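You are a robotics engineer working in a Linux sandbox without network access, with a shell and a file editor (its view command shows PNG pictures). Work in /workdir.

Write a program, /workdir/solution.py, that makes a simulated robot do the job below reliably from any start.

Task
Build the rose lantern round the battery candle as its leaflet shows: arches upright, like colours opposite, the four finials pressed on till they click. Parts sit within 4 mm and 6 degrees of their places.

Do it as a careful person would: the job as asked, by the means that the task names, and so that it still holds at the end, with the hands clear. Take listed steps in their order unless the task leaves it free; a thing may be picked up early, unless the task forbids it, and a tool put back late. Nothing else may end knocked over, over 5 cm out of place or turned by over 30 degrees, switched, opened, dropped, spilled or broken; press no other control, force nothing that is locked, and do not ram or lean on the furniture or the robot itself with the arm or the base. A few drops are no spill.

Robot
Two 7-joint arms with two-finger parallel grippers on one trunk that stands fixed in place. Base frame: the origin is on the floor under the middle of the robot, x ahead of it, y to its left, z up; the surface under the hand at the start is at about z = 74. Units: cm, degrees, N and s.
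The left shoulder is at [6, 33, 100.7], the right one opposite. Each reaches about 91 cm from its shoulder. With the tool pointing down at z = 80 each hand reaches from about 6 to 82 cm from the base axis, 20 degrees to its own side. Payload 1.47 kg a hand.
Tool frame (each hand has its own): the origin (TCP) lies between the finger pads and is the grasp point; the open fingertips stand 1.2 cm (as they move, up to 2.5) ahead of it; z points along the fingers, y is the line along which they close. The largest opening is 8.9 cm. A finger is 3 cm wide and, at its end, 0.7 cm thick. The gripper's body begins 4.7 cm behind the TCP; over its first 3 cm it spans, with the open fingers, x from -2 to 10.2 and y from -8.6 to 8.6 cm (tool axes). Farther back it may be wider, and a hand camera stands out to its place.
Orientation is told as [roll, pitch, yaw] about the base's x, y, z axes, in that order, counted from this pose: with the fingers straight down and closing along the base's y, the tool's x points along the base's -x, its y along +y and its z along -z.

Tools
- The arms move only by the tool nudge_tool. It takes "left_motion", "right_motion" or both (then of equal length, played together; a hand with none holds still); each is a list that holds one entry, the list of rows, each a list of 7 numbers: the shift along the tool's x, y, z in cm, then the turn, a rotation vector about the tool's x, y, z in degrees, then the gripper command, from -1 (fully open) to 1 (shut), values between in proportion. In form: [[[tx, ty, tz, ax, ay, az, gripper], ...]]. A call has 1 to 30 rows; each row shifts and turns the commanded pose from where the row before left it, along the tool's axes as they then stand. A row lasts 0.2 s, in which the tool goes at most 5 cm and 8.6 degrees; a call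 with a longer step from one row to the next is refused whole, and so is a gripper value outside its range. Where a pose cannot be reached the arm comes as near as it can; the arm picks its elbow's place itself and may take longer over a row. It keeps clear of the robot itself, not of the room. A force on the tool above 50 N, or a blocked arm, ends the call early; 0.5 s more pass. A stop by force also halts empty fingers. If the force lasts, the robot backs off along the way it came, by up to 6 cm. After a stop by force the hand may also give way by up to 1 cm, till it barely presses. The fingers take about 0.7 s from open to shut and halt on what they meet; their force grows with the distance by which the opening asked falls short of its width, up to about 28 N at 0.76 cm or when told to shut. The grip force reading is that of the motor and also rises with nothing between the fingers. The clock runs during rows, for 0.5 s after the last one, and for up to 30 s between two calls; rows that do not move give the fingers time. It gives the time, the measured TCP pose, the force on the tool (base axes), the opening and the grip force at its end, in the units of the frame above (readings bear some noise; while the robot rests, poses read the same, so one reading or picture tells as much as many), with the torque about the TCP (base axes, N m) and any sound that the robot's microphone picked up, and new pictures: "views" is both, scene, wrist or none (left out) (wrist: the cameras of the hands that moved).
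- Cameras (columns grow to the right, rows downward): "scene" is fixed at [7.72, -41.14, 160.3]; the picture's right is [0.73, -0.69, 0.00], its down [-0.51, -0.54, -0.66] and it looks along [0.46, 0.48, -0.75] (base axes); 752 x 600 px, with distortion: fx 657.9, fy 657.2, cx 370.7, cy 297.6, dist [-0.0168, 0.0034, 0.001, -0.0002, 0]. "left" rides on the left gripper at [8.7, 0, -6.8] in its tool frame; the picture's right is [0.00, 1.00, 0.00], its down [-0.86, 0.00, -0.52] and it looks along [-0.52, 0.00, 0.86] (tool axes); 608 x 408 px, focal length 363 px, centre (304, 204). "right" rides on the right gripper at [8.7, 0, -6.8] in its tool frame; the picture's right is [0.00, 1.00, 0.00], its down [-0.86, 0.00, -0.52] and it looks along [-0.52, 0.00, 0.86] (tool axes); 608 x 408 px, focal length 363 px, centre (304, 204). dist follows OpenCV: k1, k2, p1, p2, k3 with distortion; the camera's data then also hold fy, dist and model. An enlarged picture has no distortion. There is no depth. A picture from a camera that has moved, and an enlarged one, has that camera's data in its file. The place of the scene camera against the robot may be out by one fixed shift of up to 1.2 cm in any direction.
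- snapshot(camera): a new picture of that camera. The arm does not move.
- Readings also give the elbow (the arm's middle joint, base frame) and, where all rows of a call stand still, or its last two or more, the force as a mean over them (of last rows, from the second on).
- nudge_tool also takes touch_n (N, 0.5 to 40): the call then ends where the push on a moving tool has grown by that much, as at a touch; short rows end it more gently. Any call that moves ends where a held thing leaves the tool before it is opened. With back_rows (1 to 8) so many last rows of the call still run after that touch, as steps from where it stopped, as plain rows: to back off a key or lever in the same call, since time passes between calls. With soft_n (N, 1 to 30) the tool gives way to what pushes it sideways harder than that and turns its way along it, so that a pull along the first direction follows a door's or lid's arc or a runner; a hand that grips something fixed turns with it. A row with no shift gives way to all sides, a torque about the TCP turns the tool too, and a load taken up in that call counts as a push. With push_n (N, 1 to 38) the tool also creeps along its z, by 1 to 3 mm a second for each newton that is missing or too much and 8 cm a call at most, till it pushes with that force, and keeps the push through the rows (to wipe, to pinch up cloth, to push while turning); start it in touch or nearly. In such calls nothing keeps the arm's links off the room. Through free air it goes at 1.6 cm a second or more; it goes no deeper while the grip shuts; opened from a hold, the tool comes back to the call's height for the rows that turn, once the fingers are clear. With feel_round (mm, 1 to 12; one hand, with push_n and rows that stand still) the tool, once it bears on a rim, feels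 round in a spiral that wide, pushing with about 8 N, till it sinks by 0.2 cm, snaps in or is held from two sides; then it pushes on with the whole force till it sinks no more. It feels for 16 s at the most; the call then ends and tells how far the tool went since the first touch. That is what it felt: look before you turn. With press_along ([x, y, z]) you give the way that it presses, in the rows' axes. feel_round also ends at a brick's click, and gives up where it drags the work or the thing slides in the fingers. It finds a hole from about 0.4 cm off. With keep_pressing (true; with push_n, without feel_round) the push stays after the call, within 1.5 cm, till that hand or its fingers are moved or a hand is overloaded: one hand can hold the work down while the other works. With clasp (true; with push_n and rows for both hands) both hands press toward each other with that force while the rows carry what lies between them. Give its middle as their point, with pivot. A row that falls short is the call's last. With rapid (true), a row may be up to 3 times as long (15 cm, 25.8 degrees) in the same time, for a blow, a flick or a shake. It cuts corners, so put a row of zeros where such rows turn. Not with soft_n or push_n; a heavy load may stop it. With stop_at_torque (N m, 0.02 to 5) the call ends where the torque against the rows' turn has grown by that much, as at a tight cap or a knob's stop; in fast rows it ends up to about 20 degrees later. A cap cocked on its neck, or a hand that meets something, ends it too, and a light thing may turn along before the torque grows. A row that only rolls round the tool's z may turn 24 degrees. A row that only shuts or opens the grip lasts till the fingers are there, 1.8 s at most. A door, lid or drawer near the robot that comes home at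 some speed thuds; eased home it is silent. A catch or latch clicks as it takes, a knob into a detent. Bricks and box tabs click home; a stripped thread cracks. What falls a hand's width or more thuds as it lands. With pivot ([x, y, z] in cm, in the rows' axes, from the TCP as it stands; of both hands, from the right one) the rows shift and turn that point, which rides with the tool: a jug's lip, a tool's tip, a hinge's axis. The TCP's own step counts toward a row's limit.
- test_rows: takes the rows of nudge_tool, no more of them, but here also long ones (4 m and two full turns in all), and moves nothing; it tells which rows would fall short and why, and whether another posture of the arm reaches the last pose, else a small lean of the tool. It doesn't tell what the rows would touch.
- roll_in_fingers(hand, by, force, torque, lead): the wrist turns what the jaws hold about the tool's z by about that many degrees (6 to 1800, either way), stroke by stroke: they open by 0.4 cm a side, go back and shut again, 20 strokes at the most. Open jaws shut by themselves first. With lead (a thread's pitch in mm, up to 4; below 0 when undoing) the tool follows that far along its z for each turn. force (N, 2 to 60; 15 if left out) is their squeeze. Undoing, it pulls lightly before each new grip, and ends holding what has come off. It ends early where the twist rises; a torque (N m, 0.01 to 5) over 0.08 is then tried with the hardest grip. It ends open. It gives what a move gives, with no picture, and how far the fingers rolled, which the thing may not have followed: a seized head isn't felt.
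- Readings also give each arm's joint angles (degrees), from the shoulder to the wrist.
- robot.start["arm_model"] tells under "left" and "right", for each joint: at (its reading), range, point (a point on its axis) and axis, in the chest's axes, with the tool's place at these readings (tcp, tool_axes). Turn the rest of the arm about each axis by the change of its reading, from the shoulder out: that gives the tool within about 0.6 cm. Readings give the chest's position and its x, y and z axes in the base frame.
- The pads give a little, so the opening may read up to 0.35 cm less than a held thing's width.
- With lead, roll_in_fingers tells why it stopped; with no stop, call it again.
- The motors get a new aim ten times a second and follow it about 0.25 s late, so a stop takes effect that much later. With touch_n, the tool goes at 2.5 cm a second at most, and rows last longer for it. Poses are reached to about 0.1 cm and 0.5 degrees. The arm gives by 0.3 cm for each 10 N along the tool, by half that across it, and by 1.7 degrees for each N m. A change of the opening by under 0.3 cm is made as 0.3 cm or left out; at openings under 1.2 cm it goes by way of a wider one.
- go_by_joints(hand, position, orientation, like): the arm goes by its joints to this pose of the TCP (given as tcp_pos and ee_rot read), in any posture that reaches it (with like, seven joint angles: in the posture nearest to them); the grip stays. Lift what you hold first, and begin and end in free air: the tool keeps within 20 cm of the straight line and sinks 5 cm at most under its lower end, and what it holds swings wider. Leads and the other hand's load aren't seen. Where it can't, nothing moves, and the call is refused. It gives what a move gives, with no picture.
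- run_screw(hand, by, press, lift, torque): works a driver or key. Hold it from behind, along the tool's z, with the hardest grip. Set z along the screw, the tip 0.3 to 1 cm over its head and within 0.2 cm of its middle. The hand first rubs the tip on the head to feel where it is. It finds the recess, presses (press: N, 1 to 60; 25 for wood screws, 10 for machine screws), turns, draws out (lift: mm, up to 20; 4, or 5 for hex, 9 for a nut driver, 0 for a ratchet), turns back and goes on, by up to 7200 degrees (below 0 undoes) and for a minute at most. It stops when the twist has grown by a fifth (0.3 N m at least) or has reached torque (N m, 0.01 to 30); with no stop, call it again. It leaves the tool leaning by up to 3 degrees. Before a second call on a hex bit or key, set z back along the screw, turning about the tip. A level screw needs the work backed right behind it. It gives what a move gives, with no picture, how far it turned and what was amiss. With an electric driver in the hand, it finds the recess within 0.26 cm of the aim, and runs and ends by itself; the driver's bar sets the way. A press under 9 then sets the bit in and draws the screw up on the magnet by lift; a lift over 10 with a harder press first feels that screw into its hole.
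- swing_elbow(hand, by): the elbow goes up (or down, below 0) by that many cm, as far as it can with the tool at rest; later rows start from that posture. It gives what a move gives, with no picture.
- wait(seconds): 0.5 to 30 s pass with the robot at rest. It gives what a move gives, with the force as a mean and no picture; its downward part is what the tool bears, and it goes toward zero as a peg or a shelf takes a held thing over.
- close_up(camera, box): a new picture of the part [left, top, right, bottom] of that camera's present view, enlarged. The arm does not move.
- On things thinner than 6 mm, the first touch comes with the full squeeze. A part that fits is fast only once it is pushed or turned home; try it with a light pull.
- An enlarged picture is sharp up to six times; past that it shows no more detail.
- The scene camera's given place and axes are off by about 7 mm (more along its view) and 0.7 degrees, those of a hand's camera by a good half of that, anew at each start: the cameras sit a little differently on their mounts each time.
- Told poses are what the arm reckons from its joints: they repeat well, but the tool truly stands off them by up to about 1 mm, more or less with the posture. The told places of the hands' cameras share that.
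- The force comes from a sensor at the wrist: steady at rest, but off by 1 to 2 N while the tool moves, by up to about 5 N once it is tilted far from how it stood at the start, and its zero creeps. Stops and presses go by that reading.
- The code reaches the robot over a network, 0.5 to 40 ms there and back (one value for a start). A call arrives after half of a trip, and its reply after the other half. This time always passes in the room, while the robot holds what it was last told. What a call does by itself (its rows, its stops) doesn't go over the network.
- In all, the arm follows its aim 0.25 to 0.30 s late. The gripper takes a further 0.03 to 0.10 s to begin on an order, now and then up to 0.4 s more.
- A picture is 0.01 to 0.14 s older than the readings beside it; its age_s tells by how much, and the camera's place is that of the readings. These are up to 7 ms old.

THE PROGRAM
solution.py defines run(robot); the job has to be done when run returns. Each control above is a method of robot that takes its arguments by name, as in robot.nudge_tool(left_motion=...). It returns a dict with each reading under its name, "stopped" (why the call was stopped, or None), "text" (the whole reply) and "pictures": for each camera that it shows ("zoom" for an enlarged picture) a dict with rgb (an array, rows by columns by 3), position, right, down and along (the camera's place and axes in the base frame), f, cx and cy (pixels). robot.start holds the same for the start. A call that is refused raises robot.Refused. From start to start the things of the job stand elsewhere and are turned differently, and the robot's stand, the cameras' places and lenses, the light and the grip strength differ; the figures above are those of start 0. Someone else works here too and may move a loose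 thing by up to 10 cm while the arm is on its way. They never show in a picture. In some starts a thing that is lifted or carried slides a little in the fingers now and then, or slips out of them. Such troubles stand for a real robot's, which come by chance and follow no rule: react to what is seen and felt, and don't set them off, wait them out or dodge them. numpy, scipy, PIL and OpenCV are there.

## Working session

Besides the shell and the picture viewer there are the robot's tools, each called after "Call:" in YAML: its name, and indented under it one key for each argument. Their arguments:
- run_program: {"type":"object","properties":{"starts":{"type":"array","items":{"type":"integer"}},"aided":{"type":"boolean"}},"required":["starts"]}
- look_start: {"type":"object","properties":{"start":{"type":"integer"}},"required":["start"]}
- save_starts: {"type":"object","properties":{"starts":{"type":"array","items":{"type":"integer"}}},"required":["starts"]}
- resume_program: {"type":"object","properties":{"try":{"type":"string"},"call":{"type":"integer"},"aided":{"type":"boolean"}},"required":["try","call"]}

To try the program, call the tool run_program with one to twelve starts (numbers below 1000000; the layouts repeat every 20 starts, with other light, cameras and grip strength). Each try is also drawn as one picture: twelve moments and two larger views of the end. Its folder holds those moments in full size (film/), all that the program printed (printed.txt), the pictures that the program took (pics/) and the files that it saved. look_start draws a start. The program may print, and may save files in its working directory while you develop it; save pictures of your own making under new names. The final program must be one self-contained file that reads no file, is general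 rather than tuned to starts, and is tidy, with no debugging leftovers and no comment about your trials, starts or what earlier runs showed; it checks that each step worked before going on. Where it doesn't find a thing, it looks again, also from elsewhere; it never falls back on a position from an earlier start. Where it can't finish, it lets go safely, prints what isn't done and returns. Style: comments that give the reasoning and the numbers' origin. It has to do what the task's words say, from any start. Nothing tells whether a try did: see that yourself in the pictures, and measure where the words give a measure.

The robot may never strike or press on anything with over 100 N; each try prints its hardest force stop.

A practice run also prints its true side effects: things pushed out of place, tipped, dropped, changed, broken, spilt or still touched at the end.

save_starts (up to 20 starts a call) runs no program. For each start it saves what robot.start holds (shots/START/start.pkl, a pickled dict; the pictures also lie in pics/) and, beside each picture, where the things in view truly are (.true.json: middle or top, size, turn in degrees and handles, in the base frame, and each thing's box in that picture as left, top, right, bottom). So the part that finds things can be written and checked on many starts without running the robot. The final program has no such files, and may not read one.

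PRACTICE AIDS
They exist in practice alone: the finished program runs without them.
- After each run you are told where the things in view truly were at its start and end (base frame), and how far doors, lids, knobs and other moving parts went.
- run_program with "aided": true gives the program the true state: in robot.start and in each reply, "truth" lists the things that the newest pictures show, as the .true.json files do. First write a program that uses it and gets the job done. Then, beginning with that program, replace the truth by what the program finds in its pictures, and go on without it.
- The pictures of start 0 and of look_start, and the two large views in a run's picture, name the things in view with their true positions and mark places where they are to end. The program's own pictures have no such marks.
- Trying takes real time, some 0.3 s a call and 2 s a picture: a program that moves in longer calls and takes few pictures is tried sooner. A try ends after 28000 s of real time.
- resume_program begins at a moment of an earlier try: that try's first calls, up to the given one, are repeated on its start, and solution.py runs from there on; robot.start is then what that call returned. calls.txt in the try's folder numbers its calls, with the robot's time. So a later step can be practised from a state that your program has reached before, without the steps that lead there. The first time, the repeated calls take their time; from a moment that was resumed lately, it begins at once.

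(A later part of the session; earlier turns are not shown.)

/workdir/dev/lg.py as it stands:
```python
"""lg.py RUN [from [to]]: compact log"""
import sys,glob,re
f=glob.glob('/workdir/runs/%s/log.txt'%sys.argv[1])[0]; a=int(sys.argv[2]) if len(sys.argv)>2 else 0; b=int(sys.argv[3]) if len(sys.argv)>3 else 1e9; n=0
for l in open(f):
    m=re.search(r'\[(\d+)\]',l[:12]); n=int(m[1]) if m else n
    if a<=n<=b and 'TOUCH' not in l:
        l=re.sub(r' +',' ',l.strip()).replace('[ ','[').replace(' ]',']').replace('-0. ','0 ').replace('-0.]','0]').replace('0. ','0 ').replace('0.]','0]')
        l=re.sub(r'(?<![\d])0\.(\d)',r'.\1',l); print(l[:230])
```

```bash
cd /workdir; cat src/g_job.py
```

```text
# ---------------------------------------------------------------- handling

PIN = POST_LONG - POST_SHOULDER
# How far over its seat a part meets the opening that it has to find, and from how high it is lined up.
MOUTH = {CANDLE: RECESS_DEEP, POST: SOCKET_DEEP, RED: SHOULDER, GREEN: SHOULDER, CROWN: PIN, FINIAL: PIN - CROWN_THICK}
HOVER = {shape: mouth + (PIN + 0.4 if shape in PANELS else 0.9) for shape, mouth in MOUTH.items()}


class Handler(Cell):
    """The single moves: looking closely, taking, setting in, setting down, pressing and pushing.

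    Touches are set just over the force reading's 1 to 2 N of error, and the rows are short where one is expected.
    """

    def send(self, tools, cost_for, opening):
        """Sends the hand that has it easier to the best of these poses; gives the hand and that pose's index."""
        costs = {hand: cost_for(hand) for hand in self.hands}
        hand = min(costs, key=lambda hand: costs[hand].min())
        hand.other.rest()
        hand.grip(opening)
        return hand, hand.travel_to_best(tools, costs[hand])

    def close_views(self, part):
        """Close pictures of a part and 2 cm round it, each from another side."""
        spot, boxes = part.middle, [box for other in self.parts(part) for box in other.boxes()]
        points = np.vstack([part.corners() + by for by in circle(2, 90)])
        away = 4 + np.linalg.norm(points - spot, axis=1).max()
        turns = list(itertools.product(range(0, 360, 30), (0, 15, 30, 45), (0, 7)))
        tools = [Pose(spot - (away + more) * R[:, 2] - 1.5 * R[:, 0], R)
                 for yaw, tilt, more in turns for R in [tool_axes(yaw, tilt)]]
        eyes = np.array([tool.at(CAMERA_AT) for tool in tools])
        wish = np.array([abs(tilt - 20) / 30 + more / 5 + 5 * hidden(eye, part.corners(), boxes).mean()
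                         for (_, tilt, more), eye in zip(turns, eyes)])
        efforts = {hand: effort(hand, tools, hand_balls(FULL_OPEN) + [0, 0, 0, 1.5], 0, self.obstacles())
                   for hand in self.hands}
        for _ in range(3):
            hand, best = self.send(tools, lambda hand: efforts[hand] + wish, FULL_OPEN)
            yield hand.look(points)
            efforts[hand.other] += 2
            apart = np.degrees(np.arccos(np.clip(unit(eyes - spot) @ unit(eyes[best] - spot), -1, 1)))
            wish += 0.2 * np.maximum(40 - apart, 0)    # views 40 degrees apart fix the depth well

    def examine(self, part):
        """Finds out just how a part lies. For a finial on a level floor one picture is enough."""
        rough, spot, views = part.pose, part.middle, []
        for view in self.close_views(part):
            views.append(view)
            if part.shape is FINIAL and len(views) == 1:
                part.pose = finial_pose(view, spot, self.floor_at(spot, spot[2] - 1)) or rough
                if part.pose is not rough and fit(views, [self.resting(part)], self.parts(), reach=0.3)[part] > 0.68 \
                        and not on_its_head(view, part.pose):
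                    part.sure = True
                    return
        self.loose.remove(part)
        if flat_distance(spot, self.plinth.pose.p) < 9:
            self.verified(views, self.lantern_freedom(), 0.8)
        found = self.find_stray(views, part.shape, spot, [rough, part.pose])
        if not found:
            raise Trouble(f"the {part.name} isn't where it was seen")
        part.pose, part.sure = found.pose, True
        self.loose.append(part)

    @staticmethod
    def way_back(part, grip):
        """How far the hand has to back off for its fingertips to clear the part."""
        return max(finger_tip(grip.opening) - grip.pose.inverse().at(part.shape.corners())[:, 2].min() + 1.3, 4)

    def pick(self, hand, part, pose, grip):
        """Looks once more from just short of the part, takes it and lifts it clear (the rack's slots are 1.4 deep)."""
        part.pose, back = pose, self.way_back(part, grip)
        hand.other.rest()
        hand.grip(grip.opening)
        for _ in range(3):
            before = tool_for(part.pose, grip)
            hand.travel(backed_off(before, back))
            if fit([hand.look(part.corners())], [self.resting(part)], self.parts())[part] < 0.5:
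                part.sure = False
                hand.shunned.append((before, 0.7))    # if it is still there, this view doesn't show it well
                raise Trouble(f"the {part.name} isn't where it was seen")
            tool = tool_for(part.pose, grip)
            if np.linalg.norm(tool.p - before.p) < 0.5 and angle_of(tool.R.T @ before.R) < 6:
                break
        flat = grip.by_edges and bool(self.level_pose(part))
        start, end = backed_off(tool, back - 1), backed_off(tool, 0.8 * flat)
        touched = hand.follow(between(hand.aim, start, 0.4) + between(start, end, 0.4), touch_n=7)
        if touched and np.linalg.norm(hand.pose.p - tool.p) > 0.45:
            hand.go(backed_off(tool, back))
            hand.shunned.append((tool, 0.7))
            raise NoWay(f"the fingers met something on their way to the {part.name}")
        if flat and not touched:    # 2 mm edges are only caught with the fingertips right on the floor
            hand.go(backed_off(tool, -0.6), 0.06, touch_n=3)
        trace(hand, tool)
        hand.grip(0)
        trace(hand, tool)
        taken = hand.pose
        if max(grip.width - 0.4, 0.08) < hand.opening < grip.width + 0.3:    # the pads give by up to 0.35
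            self.loose.remove(part)
            hand.load, hand.held = part, grip
            hand.hold = Pose((taken.inverse() @ tool).p * [1, 0, 1]) @ grip.pose.inverse()
            lifted = [tool.moved(up * Z) for up in np.arange(2.6, 14, 0.5)]
            free = clearance(carried(part.shape.balls_at(hand.hold), lifted), self.obstacles()) > 0.8
            if not hand.go(lifted[free.argmax()], 0.5, touch_n=12):
                return
            hand.go(taken, 0.5, touch_n=12)    # it is caught on something
            hand.load = None
            self.loose.append(part)
        part.sure = False
        hand.shunned.append((tool, 0.7))
        hand.grip(grip.opening)
        hand.go(backed_off(tool, back))
        raise Trouble(f"the fingers didn't get the {part.name}")

    def release(self, hand):
        part = hand.load
        part.pose, part.sure, hand.load = hand.pose @ hand.hold, False, None
        self.loose.append(part)
        hand.grip(hand.held.opening)
        hand.go(backed_off(hand.aim, self.way_back(part, hand.held)), 1.0)

    def set_down(self, hand, targets, extra=0.0):
        """Puts the held part on the easiest of these places."""
        tools = [target @ hand.hold.inverse() for target in targets]
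        cost = effort(hand, tools, hand.held.balls, 3, self.obstacles()) + extra
        hand.other.rest()
        goal = tools[hand.travel_to_best([tool.moved(3 * Z) for tool in tools], cost)]
        if not hand.go(goal.moved(0.8 * Z), 0.3, touch_n=5):
            hand.go(goal.moved(-0.4 * Z), 0.06, touch_n=3)
        trace(hand, goal)
        self.release(hand)

    @staticmethod
    def in_hand(hand, play, slid):
        """The pads fix a part across them; along them it may have turned, or slid down."""
        across, shape = hand.pose.R[:, 1], hand.load.shape
        hand.load.pose = (hand.pose @ hand.hold).moved(slid * (across[2] * across - Z))
        firm = shape in RACKED and hand.held in STANDING_GRIPS[shape]    # flat faces on the whole pads
        along = 0.3 * play + 0.15 * (shape in PANELS)    # a panel was only seen edge-on before the grip
        return Freedom([hand.load], [along, 0.04, 0.3 * play], [0.3 if firm else 1, 4 * play, 0.4], hand.pose @ Pose(Z))

    def observe(self, hand, points):
        """Brings the other hand's camera to where it sees the held part from the side."""
        other, across, target = hand.other, hand.pose.R[:, 1], points.mean(0)
        best = 1.0 if hand.load.shape in RACKED else 0.7    # the fingers hide a small part from straight across
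        tools, costs = [], []
        for bearing, slope, away in itertools.product(range(0, 360, 15), (38, 50, 60), (25, 32, 40)):
            R = tool_axes(bearing + 180, slope - 69)    # the target shows 10 degrees above the picture's middle
            eye = target + away * turn(Z, bearing) @ turn(Y, -slope) @ X
            facing = abs(turn(Z, bearing)[:, 0] @ across)
            if facing > 0.4:
                tools.append(Pose(eye - R @ CAMERA_AT, R))
                costs.append(4 * abs(best - facing) + slope / 30 + away / 15)
        cost = effort(other, tools, other.balls() + [0, 0, 0, 1.6], 1, self.obstacles()) + costs
        cost[other.gap_to_other(tools, other.arm.solve(tools)[0]) < 6] = np.inf
        with contextlib.suppress(NoWay):
            other.travel_to_best(tools, cost)
            return True
        return False

    def measure(self, hand, views):
        """Fits the held part and the lantern together; true if the part may have slid in the fingers.

        A slide has to fit clearly better to be believed, except where two cameras see a big part: they fix it anyway.
        """
        part, start, fits, big = hand.load, self.plinth.pose, [], hand.load.shape not in ROUND
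        for play, slid in [(0.2, 0), (1, 0), (1, 0.8), (1, 1.6), (1, 2.4)][big and len(views) > 1:]:
            self.plinth.pose = start
            for view in views:
                view.slack[:] = 0
            lantern = self.lantern_freedom()
            shares = fit(views, [lantern, self.in_hand(hand, play, slid)], self.parts(),
                         slack=[0.04, 0.15][:len(views)])
            fits.append((shares[part] + shares[lantern] - 0.1 * play - 0.03 * slid, shares[lantern], shares[part],
                         part.pose, self.plinth.pose))
            if shares[part] > 0.85:
                break
        best = max(fits, key=lambda entry: entry[0])
        _, built, held, pose, plinth = best
        self.put_lantern(start)
        if built < 0.45:
            raise Trouble("the lantern isn't where it was seen")
        if held < 0.3:
            raise Trouble(f"the {part.name} can't be made out in the fingers")
        hand.hold, self.plinth.pose = hand.pose.inverse() @ pose, plinth
        return len(fits) > 1 if big else best is not fits[0]

    def line_up(self, hand, seat, watch):
        """Measures the held part against the lantern in the same pictures and corrects, till they agree.

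        A slide along its own camera's line of sight doesn't show; where that matters, the other hand watches.
        """
        part, shape, watched = hand.load, hand.load.shape, None
        mouth = np.vstack([CORNERS * 1.25, CORNERS * 1.25 + PIN * Z]) + (seat.p[2] + MOUTH[shape]) * Z
        for _ in range(5):
            part.pose = hand.pose @ hand.hold
            points = np.vstack([part.corners(), self.plinth.pose.at(mouth)])
            if watch and watched is None:
                watched = self.observe(hand, points)
            watch = self.measure(hand, [h.look(points) for h in (hand, hand.other)[:1 + bool(watched)]])
            if watch and watched is None:
                continue
            goal = self.plinth.pose @ seat @ hand.hold.inverse()
            over = goal.moved(HOVER[shape] * Z)
            if np.linalg.norm(over.p - hand.pose.p) < 0.3 and angle_of(over.R.T @ hand.pose.R) < 1:
                break
            hand.go(over, 0.5, touch_n=8)
        return goal

    @staticmethod
    def lower(hand, goal, mouth):
        """Lowers the part till it touches, slowly where it may; gives its height over the goal."""
        entry = goal.moved((mouth - 0.5) * Z)
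        with contextlib.suppress(NoWay):
            if not hand.go(goal.moved((mouth + 0.5) * Z), 0.3, touch_n=6):
                hand.go(entry, 0.07, touch_n=5)
            # Fits are finer than the arm moves. A part that sits on a chamfer is led round under 4 N till it slips in.
            for radius in (0.12, 0.2, 0.3):
                if 0.25 < hand.pose.p[2] - entry.p[2] < 0.8:
                    trace(hand, goal)
                    hand.bear([entry, *(entry.moved(by) for by in circle(radius, 30)), entry.moved(radius * X), entry])
            if hand.pose.p[2] < entry.p[2] + 0.25 and (mouth < 2 or not hand.go(goal.moved(0.4 * Z), 0.3, touch_n=7)):
                hand.go(goal.moved(-0.65 * Z), 0.08, touch_n=5)
        trace(hand, goal)
        return hand.pose.p[2] - goal.p[2]

    def mount(self, hand, meant=None):
        """Sets the held part into an open place, into the meant one if it can."""
        part, shape, short, seats = hand.load, hand.load.shape, hand.held.short, self.seats(hand.load)
        tools = [self.plinth.pose @ seat @ hand.hold.inverse() for seat in seats]
        unmeant = [20 * (meant is not None and flat_distance(seat.p, meant.p) > 1) for seat in seats]
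        # The first look is from 2 cm higher if that is in reach: the part may have slid down in the fingers.
        rises = (HOVER[shape] + 2, HOVER[shape])
        cost = np.hstack([effort(hand, [tool.moved(short * Z) for tool in tools], hand.held.balls, rise - short,
                                 self.obstacles()) + unmeant - 2 * rise for rise in rises])
        hand.other.rest()
        seat = seats[hand.travel_to_best([tool.moved(rise * Z) for rise in rises for tool in tools], cost) % len(seats)]
        clicks, awkward = self.clicks, shape in (*PANELS, CROWN) or hand.held not in STANDING_GRIPS[shape]
        # In, a part stands well below its opening's mouth. A finial has the press to come, and may have slid a little.
        enough = 0.65 if shape is FINIAL else 0.3
        for attempt in range(3):
            goal = self.line_up(hand, seat, awkward or attempt > 0)
            if self.lower(hand, goal.moved(short * Z), MOUTH[shape] - short) < enough:
                break
            hand.go(goal.moved(HOVER[shape] * Z), 0.5)
        else:
            raise Trouble(f"the {part.name} doesn't go in")
        if shape is FINIAL:
            hand.press()
        self.release(hand)
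        # One more picture. If that leaves a doubt, or a finial hasn't clicked, the part gets a close look next.
        part.pose = self.plinth.pose @ seat
        view = hand.look(np.vstack([self.plinth.corners(), part.corners()]))
        share = fit([view], [self.lantern_freedom(), Freedom([part], [0.1] * 3, [1, 1, 1.5])], self.parts())[part]
        if self.clicks > clicks if shape is FINIAL else share > 0.5 and self.seat_of(part):
            self.count_in(part, seat)

    def count_in(self, part, seat):
        self.loose.remove(part)
        self.mounted[part] = seat

    def poise(self, part, moves):
        """Brings shut fingertips over the handiest of these (spot, way on from there, cost).

        Gives the hand, its pose with the fingertips 0.5 cm over that spot, and that way.
        """
        options = [(Pose(spot + (0.5 + tilt / 40) * Z - finger_tip(0) * R[:, 2], R), way,
< truncated lines 268-279 >
..._top(self, part, moves):
        hand, tool, way = self.poise(part, moves)
        if not hand.go(tool.moved(-1.9 * Z), 0.08, touch_n=4):
            hand.go(tool.moved(2 * Z))
            raise Trouble(f"the {part.name} isn't where it was seen")
        return hand, way

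    def press_top(self, part):
        """Presses on a finial with the fingertips: its sides may be too smooth for the pads to drive it home."""
        hand, _ = self.touch_top(part, [(part.pose.at(FINIAL_LONG * Z), 0 * Z, 0)])
        hand.press()
        hand.shift(3 * Z, 0.5)

    def push(self, part, ways):
        """Pushes a part from behind, 1 cm up: that is over the tray's rim and rails, and puts no weight on the tray."""
        body, (low, *_, top), moves = part.shape.balls_at(part.pose), sorted(part.corners()[:, 2]), []
        if top < low + 1.4:
            raise NoWay(f"the {part.name} is too flat to push")
        for rank, way in enumerate(ways):
            ahead, aside, _ = ((body[:, :3] - part.middle) @ turn(Z, heading(way))).T
            behind = (body[:, 3] - ahead)[np.abs(aside) < 2].max(initial=0) + 2.2    # a finger is 3.2 cm wide
            moves.append((np.r_[(part.middle - behind * unit(way))[:2], low + 0.5], way + unit(way), rank / 3))
        hand, tool, way = self.poise(part, moves)
        if not hand.go(tool, 0.2, touch_n=4):
            hand.shift(way, 0.2, touch_n=4)
            part.pose = part.pose.moved(way - unit(way))
        hand.go(tool.moved(3 * Z), 0.5)

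    def drag(self, part, way):
        """Draws a part along with 5 N on its top."""
        body = part.shape.balls_at(part.pose)
        hand, _ = self.touch_top(part, [(ball[:3] + ball[3] * Z, way, flat_distance(ball[:3], part.middle) / 3)
                                        for ball in body[::len(body) // 10 + 1]])
        start = hand.aim.moved(-0.5 * Z)
        hand.bear(between(hand.aim, start, 0.2) + between(start, start.moved(way), 0.3))
        hand.shift(3 * Z, 0.5)
        part.pose = part.pose.moved(way)

    def shove(self, part):
        """Moves a part that no grip fits 3 cm toward where there is room and reach."""
        body, around = part.shape.balls_at(part.pose), self.obstacles(part)

        def room(way):
            course = carried(body, [Pose(share * way) for share in (0, 0.25, 0.5, 1)])
            gaps = np.array([clearance(course, [box]) for box in around])
            pushed = np.maximum(np.minimum(gaps[:, :1], 0.5) - gaps, 0)    # nothing else is to be moved along
            return (np.minimum(gaps, 2.5) - 10 * pushed).sum() - 0.15 * flat_distance(part.middle + way, [46, 0, 0])

        ways, part.sure = sorted(circle(3, 15), key=room, reverse=True), False
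        try:
            self.push(part, ways[:6])
        except NoWay:
            self.drag(part, ways[0])
            raise Trouble(f"what the {part.name} lay on may have been dragged along") from None


# ---------------------------------------------------------------- the job

PATIENCE = 12    # attempts at one part


class Builder(Handler):
    """Decides what is done next."""
    errand, origin, tries = None, None, 0    # of the part in hand: what is to be done with it, and where it came from
    silent = 0                               # finials that were pressed without a click

    def to_do(self):
        done = [part.shape for part in self.mounted]
        return [shape for shape, count in KIT.items() for _ in range(count - done.count(shape))]

    def ways(self, part, grips, targets, rise):
        """For each target, the easiest way to bring the part there: its cost, and (hand, part, pose, grip)."""
        poses, boxes, takes = alike(part.shape, part.pose), self.obstacles(part), []
        for hand in self.hands:
            costs = np.array([effort(hand, [tool_for(pose, grip) for pose in poses], grip.balls, 3.5, boxes)
                              + grip.cost for grip in grips])
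            takes += [(costs[i].min(), (hand, part, poses[costs[i].argmin()], grips[i]))
                      for i in costs.min(1).argsort()[:8] if np.isfinite(costs[i].min())]
        costs = np.array([np.full(len(targets), np.inf)] + [
            cost + self.effort_at(hand, grip, targets, rise, boxes) for cost, (hand, _, _, grip) in takes])
        return costs.min(0), [takes[i - 1][1] if i else None for i in costs.argmin(0)]

    @staticmethod
    def effort_at(hand, grip, targets, rise, boxes):
        tools = [(target @ grip.pose).moved(grip.short * stands(target) * Z) for target in targets]
        return effort(hand, tools, grip.balls, max(rise - grip.short, 3), boxes)

    def choose(self, shape, parts):
        """Which part goes next, how and where to, so that those after it can reach their places too."""
        places = self.open_places(shape)
        targets = [self.plinth.pose @ seat for slot in places for seat in alike(shape, slot)]
        table = {}
        for part in parts:
            costs, how = self.ways(part, STANDING_GRIPS[shape], targets, HOVER[shape])
            for slot, seats in zip(places, np.arange(len(targets)).reshape(len(places), -1)):
                best = seats[costs[seats].argmin()]
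                table[part, slot] = min(costs[best], 100), how[best]
        plans = [list(zip(parts, order)) for order in itertools.permutations(places, len(parts))]
        plans = [plan for plan in plans if opposite([*plan, *self.mounted.items()])]
        plan = min(plans, key=lambda plan: sum(table[pair][0] for pair in plan))
        part, slot = min((pair for pair in plan if pair[0].shape is shape), key=lambda pair: table[pair][0])
        return table[part, slot][1], slot

    def carry(self, how, errand):
        self.errand, self.origin, self.tries = errand, how[2], 0
        self.pick(*how)
        errand(how[0])

    def free_spots(self, part):
        """Bare places for the part on the table before the robot, the roomiest first, each in twelve turns."""
        size = np.linalg.norm(part.corners() - part.middle, axis=1).max()
        room = ndimage.distance_transform_edt(self.bare > 0.6) * CELL - size
        near = (np.abs(GROUND[..., 0] - 45) < 11) & (np.abs(GROUND[..., 1]) < 34) & (room > 1)
        spots = GROUND[near][::5] + TABLE * Z
        gap = clearance(np.c_[spots + Z, np.full(len(spots), size)][:, None], self.obstacles(part)[2:])
        room = np.minimum(room[near][::5], gap)
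        merit, chosen = np.where(room > 1, np.minimum(room, 7) - flat_distance(spots, [46, 0, 0]) / 15, -np.inf), []
        while len(chosen) < 6 and np.isfinite(merit).any():
            chosen.append(spots[merit.argmax()])
            merit[flat_distance(spots, chosen[-1]) < 7] = -np.inf
        if not chosen:
            raise Trouble("there is no room on the table")
        return [upright(p, yaw) for p in chosen for yaw in range(0, 360, 30)]

    def put_aside(self, hand):
        """Puts the held part back or, failing that, on the table: flat if the grip allows, else just as it hangs."""
        part = hand.load
        part.pose = hand.pose @ hand.hold
        spots, hanging = self.free_spots(part), part.pose.moved(-np.r_[part.middle[:2], part.corners()[:, 2].min()])
        laid = [lying(part.shape, spot) for spot in spots if part.shape is not CROWN]
        hand.shunned.append((tool_for(self.origin, hand.held), 0.7))
        self.set_down(hand, [self.origin, *laid, *(spot @ hanging for spot in spots)],
                      np.repeat([0, 15, 30], [1, len(laid), len(spots)]))

    def bring_on(self, part):
        """Takes a part that may lie anyhow one move nearer to its place.

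        Posts and panels are raised straight into their places, candle and finials first stood on the table. Where
        the hand can't get at a part's top end, it is laid down elsewhere; where no grip fits, it is shoved clear.
        """
        shape, boxes = part.shape, self.obstacles(part)
        if shape in ROUND and not stands(part.pose):
            grips, targets, rise = RAISING_GRIPS[shape], self.free_spots(part), 3
            errand = functools.partial(self.set_down, targets=targets)
        else:
            grips = STANDING_GRIPS[shape] + RAISING_GRIPS[shape] * (shape in RACKED and lean(part.pose) > LEANING)
            targets, rise, errand = [self.plinth.pose @ seat for seat in self.seats(part)], HOVER[shape], self.mount
        costs, how = self.ways(part, grips, targets, rise)
        if costs.min() > 7 and shape is not CROWN and lean(part.pose) > (35 if shape in ROUND else LEANING):
            laid = [lying(shape, spot) for spot in self.free_spots(part)]
            later = np.min([self.effort_at(hand, grip, laid, 5, boxes) + grip.cost
                            + self.effort_at(hand, grip, targets, rise, boxes).min()
                            for hand in self.hands for grip in RAISING_GRIPS[shape]], 0)
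            carrying, carry_how = self.ways(part, CARRYING_GRIPS[shape], laid, 3)
            if (carrying + later).min() + 2 < costs.min():    # worth a second grip
                costs, how = carrying + later, carry_how
                errand = functools.partial(self.set_down, targets=laid, extra=later)
        if np.isfinite(costs.min()):
            self.carry(how[costs.argmin()], errand)
        else:
            self.shove(part)

    def fetch(self, part):
        """Brings a finial, or a part that has strayed, into its place; it may also have fallen in by itself."""
        for _ in range(6):
            if not part.sure:
                self.examine(part)
            seat = self.seat_of(part)
            if not seat:
                self.bring_on(part)
            else:
                clicks, part.pose = self.clicks, self.plinth.pose @ seat
                if part.shape is FINIAL:
                    self.press_top(part)
                    self.silent += self.clicks == clicks
                self.count_in(part, seat)
            if part in self.mounted:
                return
        raise Trouble(f"the {part.name} can't be brought to its place")

    def add(self, shape, attempt):
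        for hand in self.hands:
            if hand.load:    # its errand was cut short; if that keeps failing, another grip may do better
                self.tries += 1
                return self.errand(hand) if self.tries < 3 else self.put_aside(hand)
        own = sorted((part for part in self.loose if part.shape is shape), key=lambda part: part.pose.p[0])
        if not own:
            raise Trouble(f"no {NAMES[shape]} is to be seen")
        # Strays go first, while most places are open, and those at the lantern before all. If one can't be got at,
        # the next has its turn: with its neighbours gone there is more room.
        odd = [part for part in own if shape is FINIAL or not part.sure or lean(part.pose) > LEANING]
        odd.sort(key=lambda part: flat_distance(part.middle, self.plinth.pose.p) > 9)
        whose_turn = attempt // 3 % (len(odd) + (len(odd) < len(own)))
        if whose_turn < len(odd):
            return self.fetch(odd[whose_turn])
        ready = [part for part in self.loose if part.sure and lean(part.pose) < LEANING]
        how, slot = self.choose(shape, [part for part in ready if PLACES[part.shape] is PLACES[shape]])
        if not how:
            raise Trouble(f"no {NAMES[shape]} can be reached")
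        return self.carry(how, functools.partial(self.mount, meant=slot))

    def get_clear(self):
        """Things may have moved: a hand that stands among them goes straight up as far as it can, then aside."""
        for hand in sorted(self.hands, key=lambda hand: hand.sign * hand.aim.p[1]):
            poses = between(hand.aim, hand.aim.at_height(max(hand.aim.p[2], 102)), 0.5)
            poses = poses[:np.r_[hand.arm.solve(poses)[1], np.inf].argmax()]
            with contextlib.suppress(NoWay):
                hand.follow(poses if hand.aim.p[2] < 100 else [], touch_n=15)
        for hand in sorted(self.hands, key=lambda hand: -hand.sign * hand.aim.p[1]):
            hand.rest()

    def survey(self, round_):
        """Looks the table over. With a part in hand only the lantern matters, and one camera has to do."""
        if round_:
            self.get_clear()
        else:
            self.begin()
        views = self.look_round(round_)
        self.find_plinth(views)
        if any(hand.load for hand in self.hands):
            return
        before = self.loose
        doubtful = self.find_loose(views)
        for hand in self.hands:
            if not hand.calibrated:
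                self.calibrate(hand)
                doubtful = self.find_loose(views)
        self.bare = level_map(views, "teal", [TABLE])
        for shape in KIT:
            guesses = [part.pose for part in doubtful if part.shape is shape]
            while self.missing(shape) and (part := self.find_stray(views, shape, None, guesses)):
                self.loose.append(part)
        for part in before:    # what isn't seen may be hidden: it counts as there until a close look tells otherwise
            if self.missing(part.shape) and all(flat_distance(part.middle, other.middle) > 1.5
                                                for other in self.parts() if other.shape is part.shape):
                self.loose.append(Part(part.shape, part.pose, False))
        if not round_ and any(self.missing(shape) for shape in KIT):    # it might stand in the hands' way
            raise Trouble("not all of the parts are to be seen")

    def build(self):
        """Adds part after part. After a setback the table is looked over anew, unless nothing can have moved."""
        rounds, attempt, stale = itertools.count(), 0, True
        while (left := self.to_do()) and attempt < PATIENCE:
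            try:
                if stale:
                    self.survey(next(rounds))
                    stale = False
                self.add(left[0], attempt)
            except (Trouble, self.robot.Refused, ValueError) as trouble:    # ValueError: a picture with nothing to fit
                stale = stale or not isinstance(trouble, NoWay) or attempt % 3 == 2
                print(f"{'Looking again' if stale else 'Trying another way'}: {trouble}.")
            attempt += 1
            if self.to_do() != left:
                attempt = 0
                for hand in self.hands:
                    hand.shunned = []

    def finish(self):
        """Puts back what is still held, takes the hands away and tells how things stand."""
        for _ in range(3):
            with contextlib.suppress(Trouble, self.robot.Refused):
                for hand in self.hands:
                    if hand.load:
                        self.put_aside(hand)
                self.get_clear()
                break
        left = [NAMES[shape] for shape in self.to_do()] + ["a finial's click"] * self.silent
        print("Not done: " + ", ".join(left) + "." if left else "Done: the lantern is built.")


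def run(robot):
    builder = Builder(robot)
    builder.build()
    builder.finish()
```

```bash
cd /workdir; python dev/lg.py 041_start219 0 700 2>&1 | grep -n "found\|pick\|examined\|PUSH\|==\|tray" | cut -c1-330 | head -70
```

```text
5:[51] found plinth(63.6,7.5,75.2|81) post?(54.9,21.9,81.3|0) post?(60.0,22.0,81.3|-1) post?(65.0,21.9,81.2|-1) post?(49.9,21.9,81.3|1) red?(60.1,32.0,79.5|89) red(50.1,31.9,79.4|-269) green?(65.2,32.0,79.6|89) green(55.1,32.0,79.4|
6:== [51] t=95.2 add candle
7:pick right candle(62.9,-24.5,76.3|0) tool yaw -90 tilt 0 S1
25:== [71] t=137.0 add post
26:[81] stray post post?(50.0,21.9,81.2|-179) 90+72 67+69 65+68 69+58
27:[81] examined post(50.0,21.9,81.2|-179)
28:pick left post(50.0,21.9,81.2|-179) tool yaw -179 tilt 0 S0
38:== [100] t=193.8 add post
39:[109] stray post post?(55.0,21.9,81.2|-179) 92+73 78+71 0+0 75+58
40:[109] examined post(55.0,21.9,81.2|-179)
41:pick left post(55.0,21.9,81.2|-179) tool yaw -179 tilt 0 S0
50:== [127] t=244.8 add post
51:[137] stray post post?(60.0,22.0,81.2|-179) 77+69 95+67 0+0 83+66
52:[137] examined post(60.0,22.0,81.2|-179)
53:pick left post(60.0,22.0,81.2|-179) tool yaw -179 tilt 14 S2
64:== [161] t=305.9 add post
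65:[171] stray post post?(65.0,22.0,81.2|0) 77+55 95+47 0+-18 69+42
66:[171] examined post(65.0,22.0,81.2|0)
67:pick left post(65.0,22.0,81.2|0) tool yaw -179 tilt 14 S2
78:== [193] t=366.9 add red panel
79:[203] stray red panel red?(60.2,32.0,79.6|-269) 97+40 33+-5 27+4 72+25
80:[203] examined red(60.2,32.0,79.6|-269)
81:pick left red(60.2,32.0,79.6|-269) tool yaw -269 tilt 0 S0
90:== [227] t=432.0 add red panel
91:pick left red(50.1,31.9,79.4|-269) tool yaw -269 tilt 0 S0
101:== [254] t=483.6 add green panel
102:[264] stray green panel green?(65.1,32.0,79.6|-89) 93+23 46+0 0+0 66+12
103:[264] examined green(65.1,32.0,79.6|-89)
104:pick left green(65.1,32.0,79.6|-89) tool yaw -269 tilt 0 S0
113:== [287] t=553.4 add green panel
114:pick left green(55.1,32.0,79.4|-269) tool yaw -269 tilt 0 S0
124:== [312] t=602.1 add crown
125:pick right crown(61.9,-11.8,75.7|0) tool yaw -179 tilt 0 S1
134:== [335] t=643.6 add finial
136:[340] examined finial(36.0,-14.8,74.9|L89 h-12)
137:pick right finial(36.0,-14.8,74.9|L89 h-12) tool yaw -192 tilt 0 C20
143:[360] examined finial(45.1,5.4,74.9|L89 h59)
144:pick left finial(45.1,5.4,74.9|L89 h59) tool yaw 59 tilt 59 R0
150:[381] examined finial(34.9,31.4,75.2|0)
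151:pick right finial(34.9,31.4,75.2|0) tool yaw -90 tilt 16 S1
168:== [410] t=773.1 add finial
170:[415] examined finial(47.4,-20.3,75.3|L89 h-138)
171:[415] PUSH finial?(47.4,-20.3,75.3|L89 h-138) [2.9 .8 0]
174:[425] examined finial(48.1,-20.3,75.2|L89 h-134)
175:pick right finial(48.1,-20.3,75.2|L89 h-134) tool yaw -134 tilt 0 C6
181:[444] examined finial(45.1,5.3,74.9|L90 h-119)
182:pick left finial(45.1,5.3,74.9|L90 h-119) tool yaw -119 tilt 60 R0
188:[464] examined finial(34.8,31.4,75.2|0)
189:pick right finial(34.8,31.4,75.2|0) tool yaw -90 tilt 16 S1
211:== [487] t=916.0 add finial
213:[491] examined finial(53.5,-13.2,75.2|L89 h-119)
214:pick right finial(53.5,-13.2,75.2|L89 h-119) tool yaw -209 tilt 0 C37
220:[509] examined finial(45.2,5.2,74.9|L89 h-59)
221:pick right finial(45.2,5.2,74.9|L89 h-59) tool yaw -59 tilt 59 R0
225:[518] REFUSED go_by_joints it found no way there; nothing moved
226:[519] REFUSED go_by_joints it found no way there; nothing moved
229:[531] examined finial(36.2,-25.3,75.3|0)
230:pick left finial(36.2,-25.3,75.3|0) tool yaw 89 tilt 16 S1
248:== [554] t=1031.7 add finial
250:[559] examined finial(77.6,-27.9,74.9|L89 h-115)
251:[559] PUSH finial?(77.6,-27.9,74.9|L89 h-115) [-2.9 .8 0]
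256:== [561] t=1046.0 add finial
258:[563] examined finial(77.6,-27.8,74.9|L89 h-115)
259:[563] PUSH finial?(77.6,-27.8,74.9|L89 h-115) [-2.9 .8 0]
264:== [564] t=1053.0 add finial
266:[566] examined finial(77.6,-27.9,74.9|L89 h-115)
267:[566] PUSH finial?(77.6,-27.9,74.9|L89 h-115) [-2.9 .8 0]
272:[585] found plinth(63.7,7.5,75.2|82) finial?(77.4,-28.0,75.2|0)
273:== [585] t=1081.3 add finial
275:[587] examined finial(77.6,-27.9,74.8|L90 h-116)
```

```bash
cd /workdir; cat src/f_cell.py; ls runs/041_start219 runs/041_start219/film
```

```text
# ---------------------------------------------------------------- what stands where

KIT = {CANDLE: 1, POST: 4, RED: 2, GREEN: 2, CROWN: 1, FINIAL: 4}    # in the leaflet's order
TABLE_BOX = (Pose([60, 0, TABLE - TOUCHABLE - 10]), np.array([42, 120, 10.0]))
SHELF_BOX = (Pose([100, 0, 140]), np.array([22, 120, 20.0]))    # over the table's back

SHOULDER = POST_SHOULDER - SOCKET_DEEP    # the crown's seat, over the plinth's top
SIDES = [Pose(R @ (4.5 * Y), R) for R in (turn(Z, a) for a in (0, 90, 180, 270))]
PLACES = {CANDLE: [Pose(-RECESS_DEEP * Z)],
          POST: [Pose(corner - SOCKET_DEEP * Z) for corner in CORNERS],
          RED: SIDES,
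          GREEN: SIDES,
          CROWN: [Pose(SHOULDER * Z)],
          FINIAL: [Pose(corner + (SHOULDER + CROWN_THICK) * Z) for corner in CORNERS]}


def opposite(pairs):
    """Whether, of these (part, place), the panels of one colour and only those face each other."""
    panels = [(part.shape, slot.p) for part, slot in pairs if part.shape in PANELS]
    return all((a is b) == (flat_distance(p, -q) < 1) for (a, p), (b, q) in itertools.combinations(panels, 2))


class Cell:
    """The robot and what it knows of the table."""

    def __init__(self, robot):
        self.robot, self.reply, self.clicks = robot, robot.start, 0
        self.hands = []
        self.hands += [Hand(self, "left"), Hand(self, "right")]
        self.scenery, self.floors, self.rails, self.bare = UNSEEN, [], [], None
        self.plinth, self.rack_at = None, None
        self.loose, self.mounted = [], {}    # mounted: each part's place in the plinth's frame

    def note(self, reply):
        self.reply = reply
        self.clicks += any(sound in str(reply.get("heard")) for sound in ("snap", "click"))
        return reply

    def lantern(self):
        return [self.plinth, *self.mounted] if self.plinth else []

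    def parts(self, but=None):
        return [part for part in self.lantern() + self.loose if part is not but]

    def obstacles(self, but=None):
        """The rails' boxes cover both ways that they may run; for a part within them, touch has to tell."""
        among = but and clearance(np.r_[but.middle[:2], TABLE, 0][None], self.rails) < 0
        return [TABLE_BOX, SHELF_BOX, *self.scenery, *self.rails * (not among),
                *(box for part in self.parts(but) for box in part.boxes())]

    def floor_at(self, p, near=TABLE):
        """Of the level tops under and over a spot, the one nearest to that height."""
        broad = [box for part in self.lantern() for box in part.boxes() if box[1].min() > 0.35]    # no pins or panels
        tops = [pose.p[2] + half[2] for pose, half in self.floors + self.rails + broad
                if (np.abs(pose.inverse().at(p)) < half)[:2].all()]
        return min(tops, key=lambda z: abs(z - near), default=TABLE)

    def open_places(self, shape):
        taken = [slot for part, slot in self.mounted.items() if PLACES[part.shape] is PLACES[shape]]
        return [slot for slot in PLACES[shape] if all(flat_distance(slot.p, other.p) > 1 for other in taken)]

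    def seats(self, part):
        """Every pose in the plinth's frame that the part may take."""
        return [seat for slot in self.open_places(part.shape) for seat in alike(part.shape, slot)
                if opposite([(part, slot), *self.mounted.items()])]

    def seat_of(self, part):
        """The seat that the part is in (the fits allow no place nearby), or None. A finial may still sit high."""
        for seat in self.seats(part):
            off = (self.plinth.pose @ seat).inverse() @ part.pose
            if flat_distance(off.p, 0) < 0.6 and abs(off.p[2]) < (0.9 if part.shape is FINIAL else 0.35) \
                    and (lean(off) if part.shape in ROUND else angle_of(off.R)) < 6:
                return seat
        return None

    def level_pose(self, part):
        """The exact standing or lying pose on a known floor that the part has; None if it is propped up."""
        pose, middle, low = part.pose, part.middle, part.corners()[:, 2].min()
        floor = self.floor_at(middle, low)
        if stands(pose):    # by its top, which is what gets gripped
            level = upright(np.r_[(2 * middle - pose.p)[:2], floor], pose.yaw)
        else:
            level = lying(part.shape, upright(np.r_[middle[:2], floor], heading(pose.R[:, 2])))
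        return level if angle_of(pose.R.T @ level.R) < 5 and abs((level.p - pose.p)[2]) < 0.5 else None

    def resting(self, part):
        """The freedom of a part at rest. On a floor it can only slide and turn; a panel may lean in its slot."""
        level = self.level_pose(part)
        if not level:
            return any_way(part, 0.12)
        part.pose = level
        if not stands(level):
            return Freedom([part], [0.3, 0.3, 0.03], [0.1, 0.4, 5], upright(part.middle, heading(level.R[:, 2])))
        swing = [2 if part.shape in PANELS else 0.3, 0.3, 0.01 if part.shape in ROUND else 5]
        return Freedom([part], [0.3, 0.3, 0.03], swing, Pose(2 * part.middle - level.p, level.R))

    def put_lantern(self, pose):
        self.plinth.pose = upright(np.r_[pose.p[:2], TABLE + PLINTH_HIGH], pose.yaw)
        for part, slot in self.mounted.items():
            part.pose = self.plinth.pose @ slot

    def lantern_freedom(self, rise=0.08):
        """The lantern stands level on the table; it only seems to rise and lean by what an arm is off its reading.

        The candle is left out: it has about 1 mm of play in its recess, more than a post has in its socket.
        """
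        self.put_lantern(self.plinth.pose)
        return Freedom([part for part in self.lantern() if part.shape is not CANDLE], [0.2, 0.2, rise], [0.15, 0.15, 1])

    def begin(self):
        """Both hands go up, back from the leaflet, and into the posture that the plans assume."""
        for hand in self.hands:
            hand.go(hand.aim.at_height(max(hand.aim.p[2], 104)), 3)
            hand.go(Pose([min(hand.aim.p[0], 40), hand.aim.p[1], 106], hand.aim.R), 3)
        for hand in sorted(self.hands, key=lambda hand: -abs(hand.aim.p[1])):
            hand.rest()

    def look_round(self, round_):
        """Pictures from each empty hand, 40 cm over the table. Later rounds look from elsewhere, and nearer too."""
        stations = [(51, 3, -25, 33), (58, 25, 0, 40), (46, 29, 0, 27)] + [(41, 12, -15, 25)] * (round_ > 0)
        views, (dx, dy) = [], [(0, 0), (2, 5), (-2, -6), (3, -3)][round_ % 4]
        strip = GROUND[(np.abs(GROUND[..., 0] - 38) < 6) & (np.abs(GROUND[..., 1]) < 30)][::7] + TABLE * Z
        for hand in self.hands:
            if hand.load:
                continue
            hand.other.rest()
            hand.grip(FULL_OPEN)
            own = []
            for x, y, yaw, tilt in stations:    # together they overlap all of the table that the arms reach
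                hand.travel(Pose([x + dx, (y + dy) * hand.sign, 104], tool_axes(180 + yaw * hand.sign, tilt)))
                own.append(hand.look())
            # The strip along the table's near edge is mostly bare: its colour tells the camera's cast and gain.
            table = [sample(view.rgb, view.pixels(strip)[None])[0][view.shows(strip)] for view in own]
            hand.balance = TABLE_COLOUR / np.median(np.vstack(table), 0)
            views += own
        keep_to_table(views)
        return views

    def round_views(self, hand):
        """Close pictures of the plinth from up to six sides."""
        hand.other.rest()
        p, views = self.plinth.pose.p, []
        outward = heading(p - hand.arm.shoulder)
        for yaw, tilt, away in ((0, 35, 17), (75, 12, 12), (115, 25, 19), (-115, 25, 19), (-75, 12, 12), (0, 5, 11)):
            # Nearest to the wished view among those in reach and clear of things; the plinth shows between the fingers.
            choices = [(more + 2 * far, Pose(p - (away + far) * R[:, 2] - 2 * R[:, 0], R))
                       for more in (0, 10, 20, 30) for far in (0, 3, 6, 10)
                       for R in [tool_axes(outward + 180 + yaw * (1 - more / 50), tilt + more * (tilt < 30))]]
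            tools = [tool for _, tool in choices]
            cost = effort(hand, tools, hand.balls() + [0, 0, 0, 1.5], 0, self.obstacles())
            with contextlib.suppress(NoWay):
                hand.travel_to_best(tools, cost + [off / 10 for off, _ in choices])
                views.append(hand.look(self.plinth.corners()))
        if len(views) < 3:
            raise NoWay(f"the {hand.side} hand can't get round the plinth")
        return views

    def calibrate(self, hand):
        """Finds how the camera sits on its mount: only then does the plinth show in one place from all sides."""
        self.put_lantern(self.plinth.pose)
        views, seen = self.round_views(hand), {}
        for view in views:    # each on its own first, since the mount may be out by more than the edges' spacing
            part = Part(PLINTH, self.plinth.pose)
            if fit([view], [Freedom([part], [0.8, 0.8, 0.8], [0.4, 0.4, 2])], self.loose, reach=2)[part] > 0.6:
                seen[view] = part.pose
        if len(seen) < 3:
            raise Trouble("the plinth isn't where it was")
        # In each view, mount and plinth together must account for the offset seen.
        A = np.vstack([np.hstack([view.camera.R, -np.eye(3, 2)]) for view in seen])
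        b = np.concatenate([self.plinth.pose.p - pose.p for pose in seen.values()])
        x = np.linalg.solve(A.T @ A + np.diag([0.02] * 3 + [0.001] * 2), A.T @ b)
        hand.mount[:3] += x[:3]
        self.plinth.pose = upright(self.plinth.pose.p + np.r_[x[3:], 0], next(iter(seen.values())).yaw)
        share = fit(views, [self.lantern_freedom(0.01)], self.loose, reach=0.3, calibrate=True)[self.plinth]
        if share < 0.7:
            hand.mount[:] = 0
            raise Trouble(f"the {hand.side} camera's views of the plinth don't agree")
        hand.calibrated = True

    def verified(self, views, freedom, reach=1.2):
        """Fits parts that move as one in the three views that show them best; gives the share of their edges found."""
        first, corners = freedom.parts[0], freedom.parts[0].corners()
        middle = corners.mean(0)
        best = sorted(views, key=lambda v: flat_distance(v.camera.p, middle) / 60 - v.shows(corners).mean())[:3]
        for view in best:
            view.slack[:] = 0
        # Till it is calibrated, a camera may stand off by its mount's stated error; that is not kept for later.
        slack = [0.08 if view.hand.calibrated else 0.5 for view in best]
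        share = fit(best, [freedom], self.parts(first), reach=reach, slack=slack)[freedom]
        for view in best:
            view.slack *= view.hand.calibrated
        return share

    def find_plinth(self, views):
        """By the plinth's top or, once that is covered, by the crown's; what is mounted tells which way round."""
        crown = [slot for part, slot in self.mounted.items() if part.shape is CROWN]
        top = TABLE + PLINTH_HIGH
        # A shadow beside the plinth is dark too and shifts the best guess, so those 2 cm from it are tried as well.
        poses = find_squares(views, top + crown[0].p[2] + CROWN_THICK, 6, True) if crown \
            else find_squares(views, top, 6.5, None if self.mounted else False, apart=2)
        before, best = self.plinth, (0.4, None)
        self.plinth = None
        for pose in poses[:6] + ([before.pose] if before else []):
            for turned in alike(PLINTH, pose.at_height(top)) if self.mounted else [pose]:
                parts = [Part(PLINTH, turned), *(Part(p.shape, turned @ slot) for p, slot in self.mounted.items())]
                share = self.verified(views, Freedom(parts, [0.5, 0.5, 0.05], [0.1, 0.1, 3]))
                if before:    # while it looks alike all round, it keeps its turn
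                    share += 0.03 * np.cos(np.radians(turned.yaw - before.pose.yaw))
                best = max(best, (share, parts[0].pose), key=lambda entry: entry[0])
        self.plinth = before
        if best[1] is None:
            raise Trouble("the plinth isn't to be seen")
        self.plinth = before or Part(PLINTH, None)
        self.put_lantern(best[1])

    def missing(self, shape):
        return KIT[shape] - sum(part.shape is shape for part in self.parts())

    def find_loose(self, views):
        """Of each kind, the likeliest parts that stand as they do in the rack or the tray; gives the doubtful ones."""
        # Each with how far the finder's pose may be turned off the part's, and the least share of edges.
        finders = {POST: (find_posts, [0.7, 0.7, 12], 0.55),
                   RED: (lambda views: find_panels(views, "red"), [2, 0.5, 3], 0.45),
                   GREEN: (lambda views: find_panels(views, "green"), [2, 0.5, 3], 0.45),
                   CROWN: (find_crowns, [0.5, 0.5, 3], 0.55),
                   CANDLE: (find_candles, [0.3, 0.3, 1], 0.55)}
        first, before, self.loose, shares = self.bare is None, [part for part in self.loose if part.sure], [], {}
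        for shape, (finder, swing, least) in finders.items():
            poses = finder(views) + [part.pose for part in before if part.shape is shape] if self.missing(shape) else []
            found = [Part(shape, pose) for pose in poses if self.in_the_open(pose.p) and lean(pose) < LEANING]
            shares.update({part: self.verified(views, Freedom([part], [0.4, 0.4, 0.15], swing)) for part in found})
            for part in sorted(found, key=lambda part: -shares[part]):
                # At a new place after a mishap, it may only look like one that stands there.
                part.sure = first or shares[part] > 0.8 or any(
                    other.shape is shape and flat_distance(other.middle, part.middle) < 1 for other in before)
                if shares[part] > least and part.sure and self.missing(shape) and all(
                        flat_distance(part.middle, other.middle) > 1.5 for other in self.loose):
                    self.loose.append(part)
            if shape is GREEN:
                if first and len(self.loose) < 3:
                    raise Trouble("the rack isn't to be seen")
                self.rack_at = np.mean([part.pose.p for part in self.loose], 0) if first else self.rack_at
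                self.scenery, self.floors = find_scenery(views, self.rack_at)
        for part in self.loose:
            on_rails = self.floor_at(part.pose.p) > TABLE and abs(part.pose.p[2] - TABLE - RAIL_TOP) < 0.4
            if part.shape is CROWN and on_rails:
                self.rails = [(part.pose.at_height(TABLE), np.array([*half, RAIL_TOP]))
                              for half in ((3.3, 6.4), (6.4, 3.3))]
            part.sure = bool(self.level_pose(part))
        flames = [part.pose.p for part in self.parts() if part.shape is CANDLE]
        spots = [pose.p for pose in find_finials(views)
                 if self.in_the_open(pose.p) and all(flat_distance(pose.p, p) > 2 for p in flames)]
        for p in spots[:self.missing(FINIAL)]:
            self.loose.append(Part(FINIAL, upright(np.r_[p[:2], self.floor_at(p)]), False))
        return [part for part in shares if part not in self.loose or not part.sure]

    def find_stray(self, views, shape, near=None, guesses=()):
        """The likeliest part of that kind that no known one accounts for, however it lies; or None."""
        evidence = Evidence(views, shape, self.parts(), self.scenery)
        seats = [self.plinth.pose @ slot for slot in self.open_places(shape)]
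        known = [part.middle for part in self.parts() if part.shape is shape and (part.sure or part in self.mounted)]

        def is_new(pose):    # two parts' middles don't come nearer than a finial's or a post's width
            return all(np.linalg.norm(pose.at(shape.middle) - middle) > 1.2 for middle in known)

        best = (0.7, None)    # its share of edges found and its colours' merit, together
        for pose in evidence.likeliest(filter(is_new, [*guesses, *seats, *evidence.poses(near)])):
            part = Part(shape, plainest(shape, pose), False)
            merit = self.verified(views, any_way(part, 0.3), 0.8) + evidence.merit(part.pose)
            part.pose = plainest(shape, part.pose)
            if shape is FINIAL:
                merit -= 0.5 * np.mean([on_its_head(view, part.pose) for view in views])
            best = max(best, (merit * is_new(part.pose), part), key=lambda entry: entry[0])
        return best[1]

    def in_the_open(self, p):
        """Not a mounted part, nor a picture on the leaflet or the rose on the shirt."""
        if self.mounted and np.abs(self.plinth.pose.inverse().at(p)[:2]).max() < 6.5:
            return False
        tall = [(pose, half) for pose, half in self.scenery if half[2] > 3 and self.scenery is not UNSEEN]
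        return all(clearance(np.r_[p[:2], z, 0][None], tall) > 0 for z in TABLE + np.arange(1, 26, 3))
runs/041_start219:
calls.txt
film
film.png
log.txt
pics
printed.txt
rec.pkl
solution.py

runs/041_start219/film:
00_0s.png
01_43s.png
02_92s.png
03_145s.png
04_209s.png
05_291s.png
06_405s.png
07_562s.png
08_777s.png
09_908s.png
10_1064s.png
11_1211s.png
```

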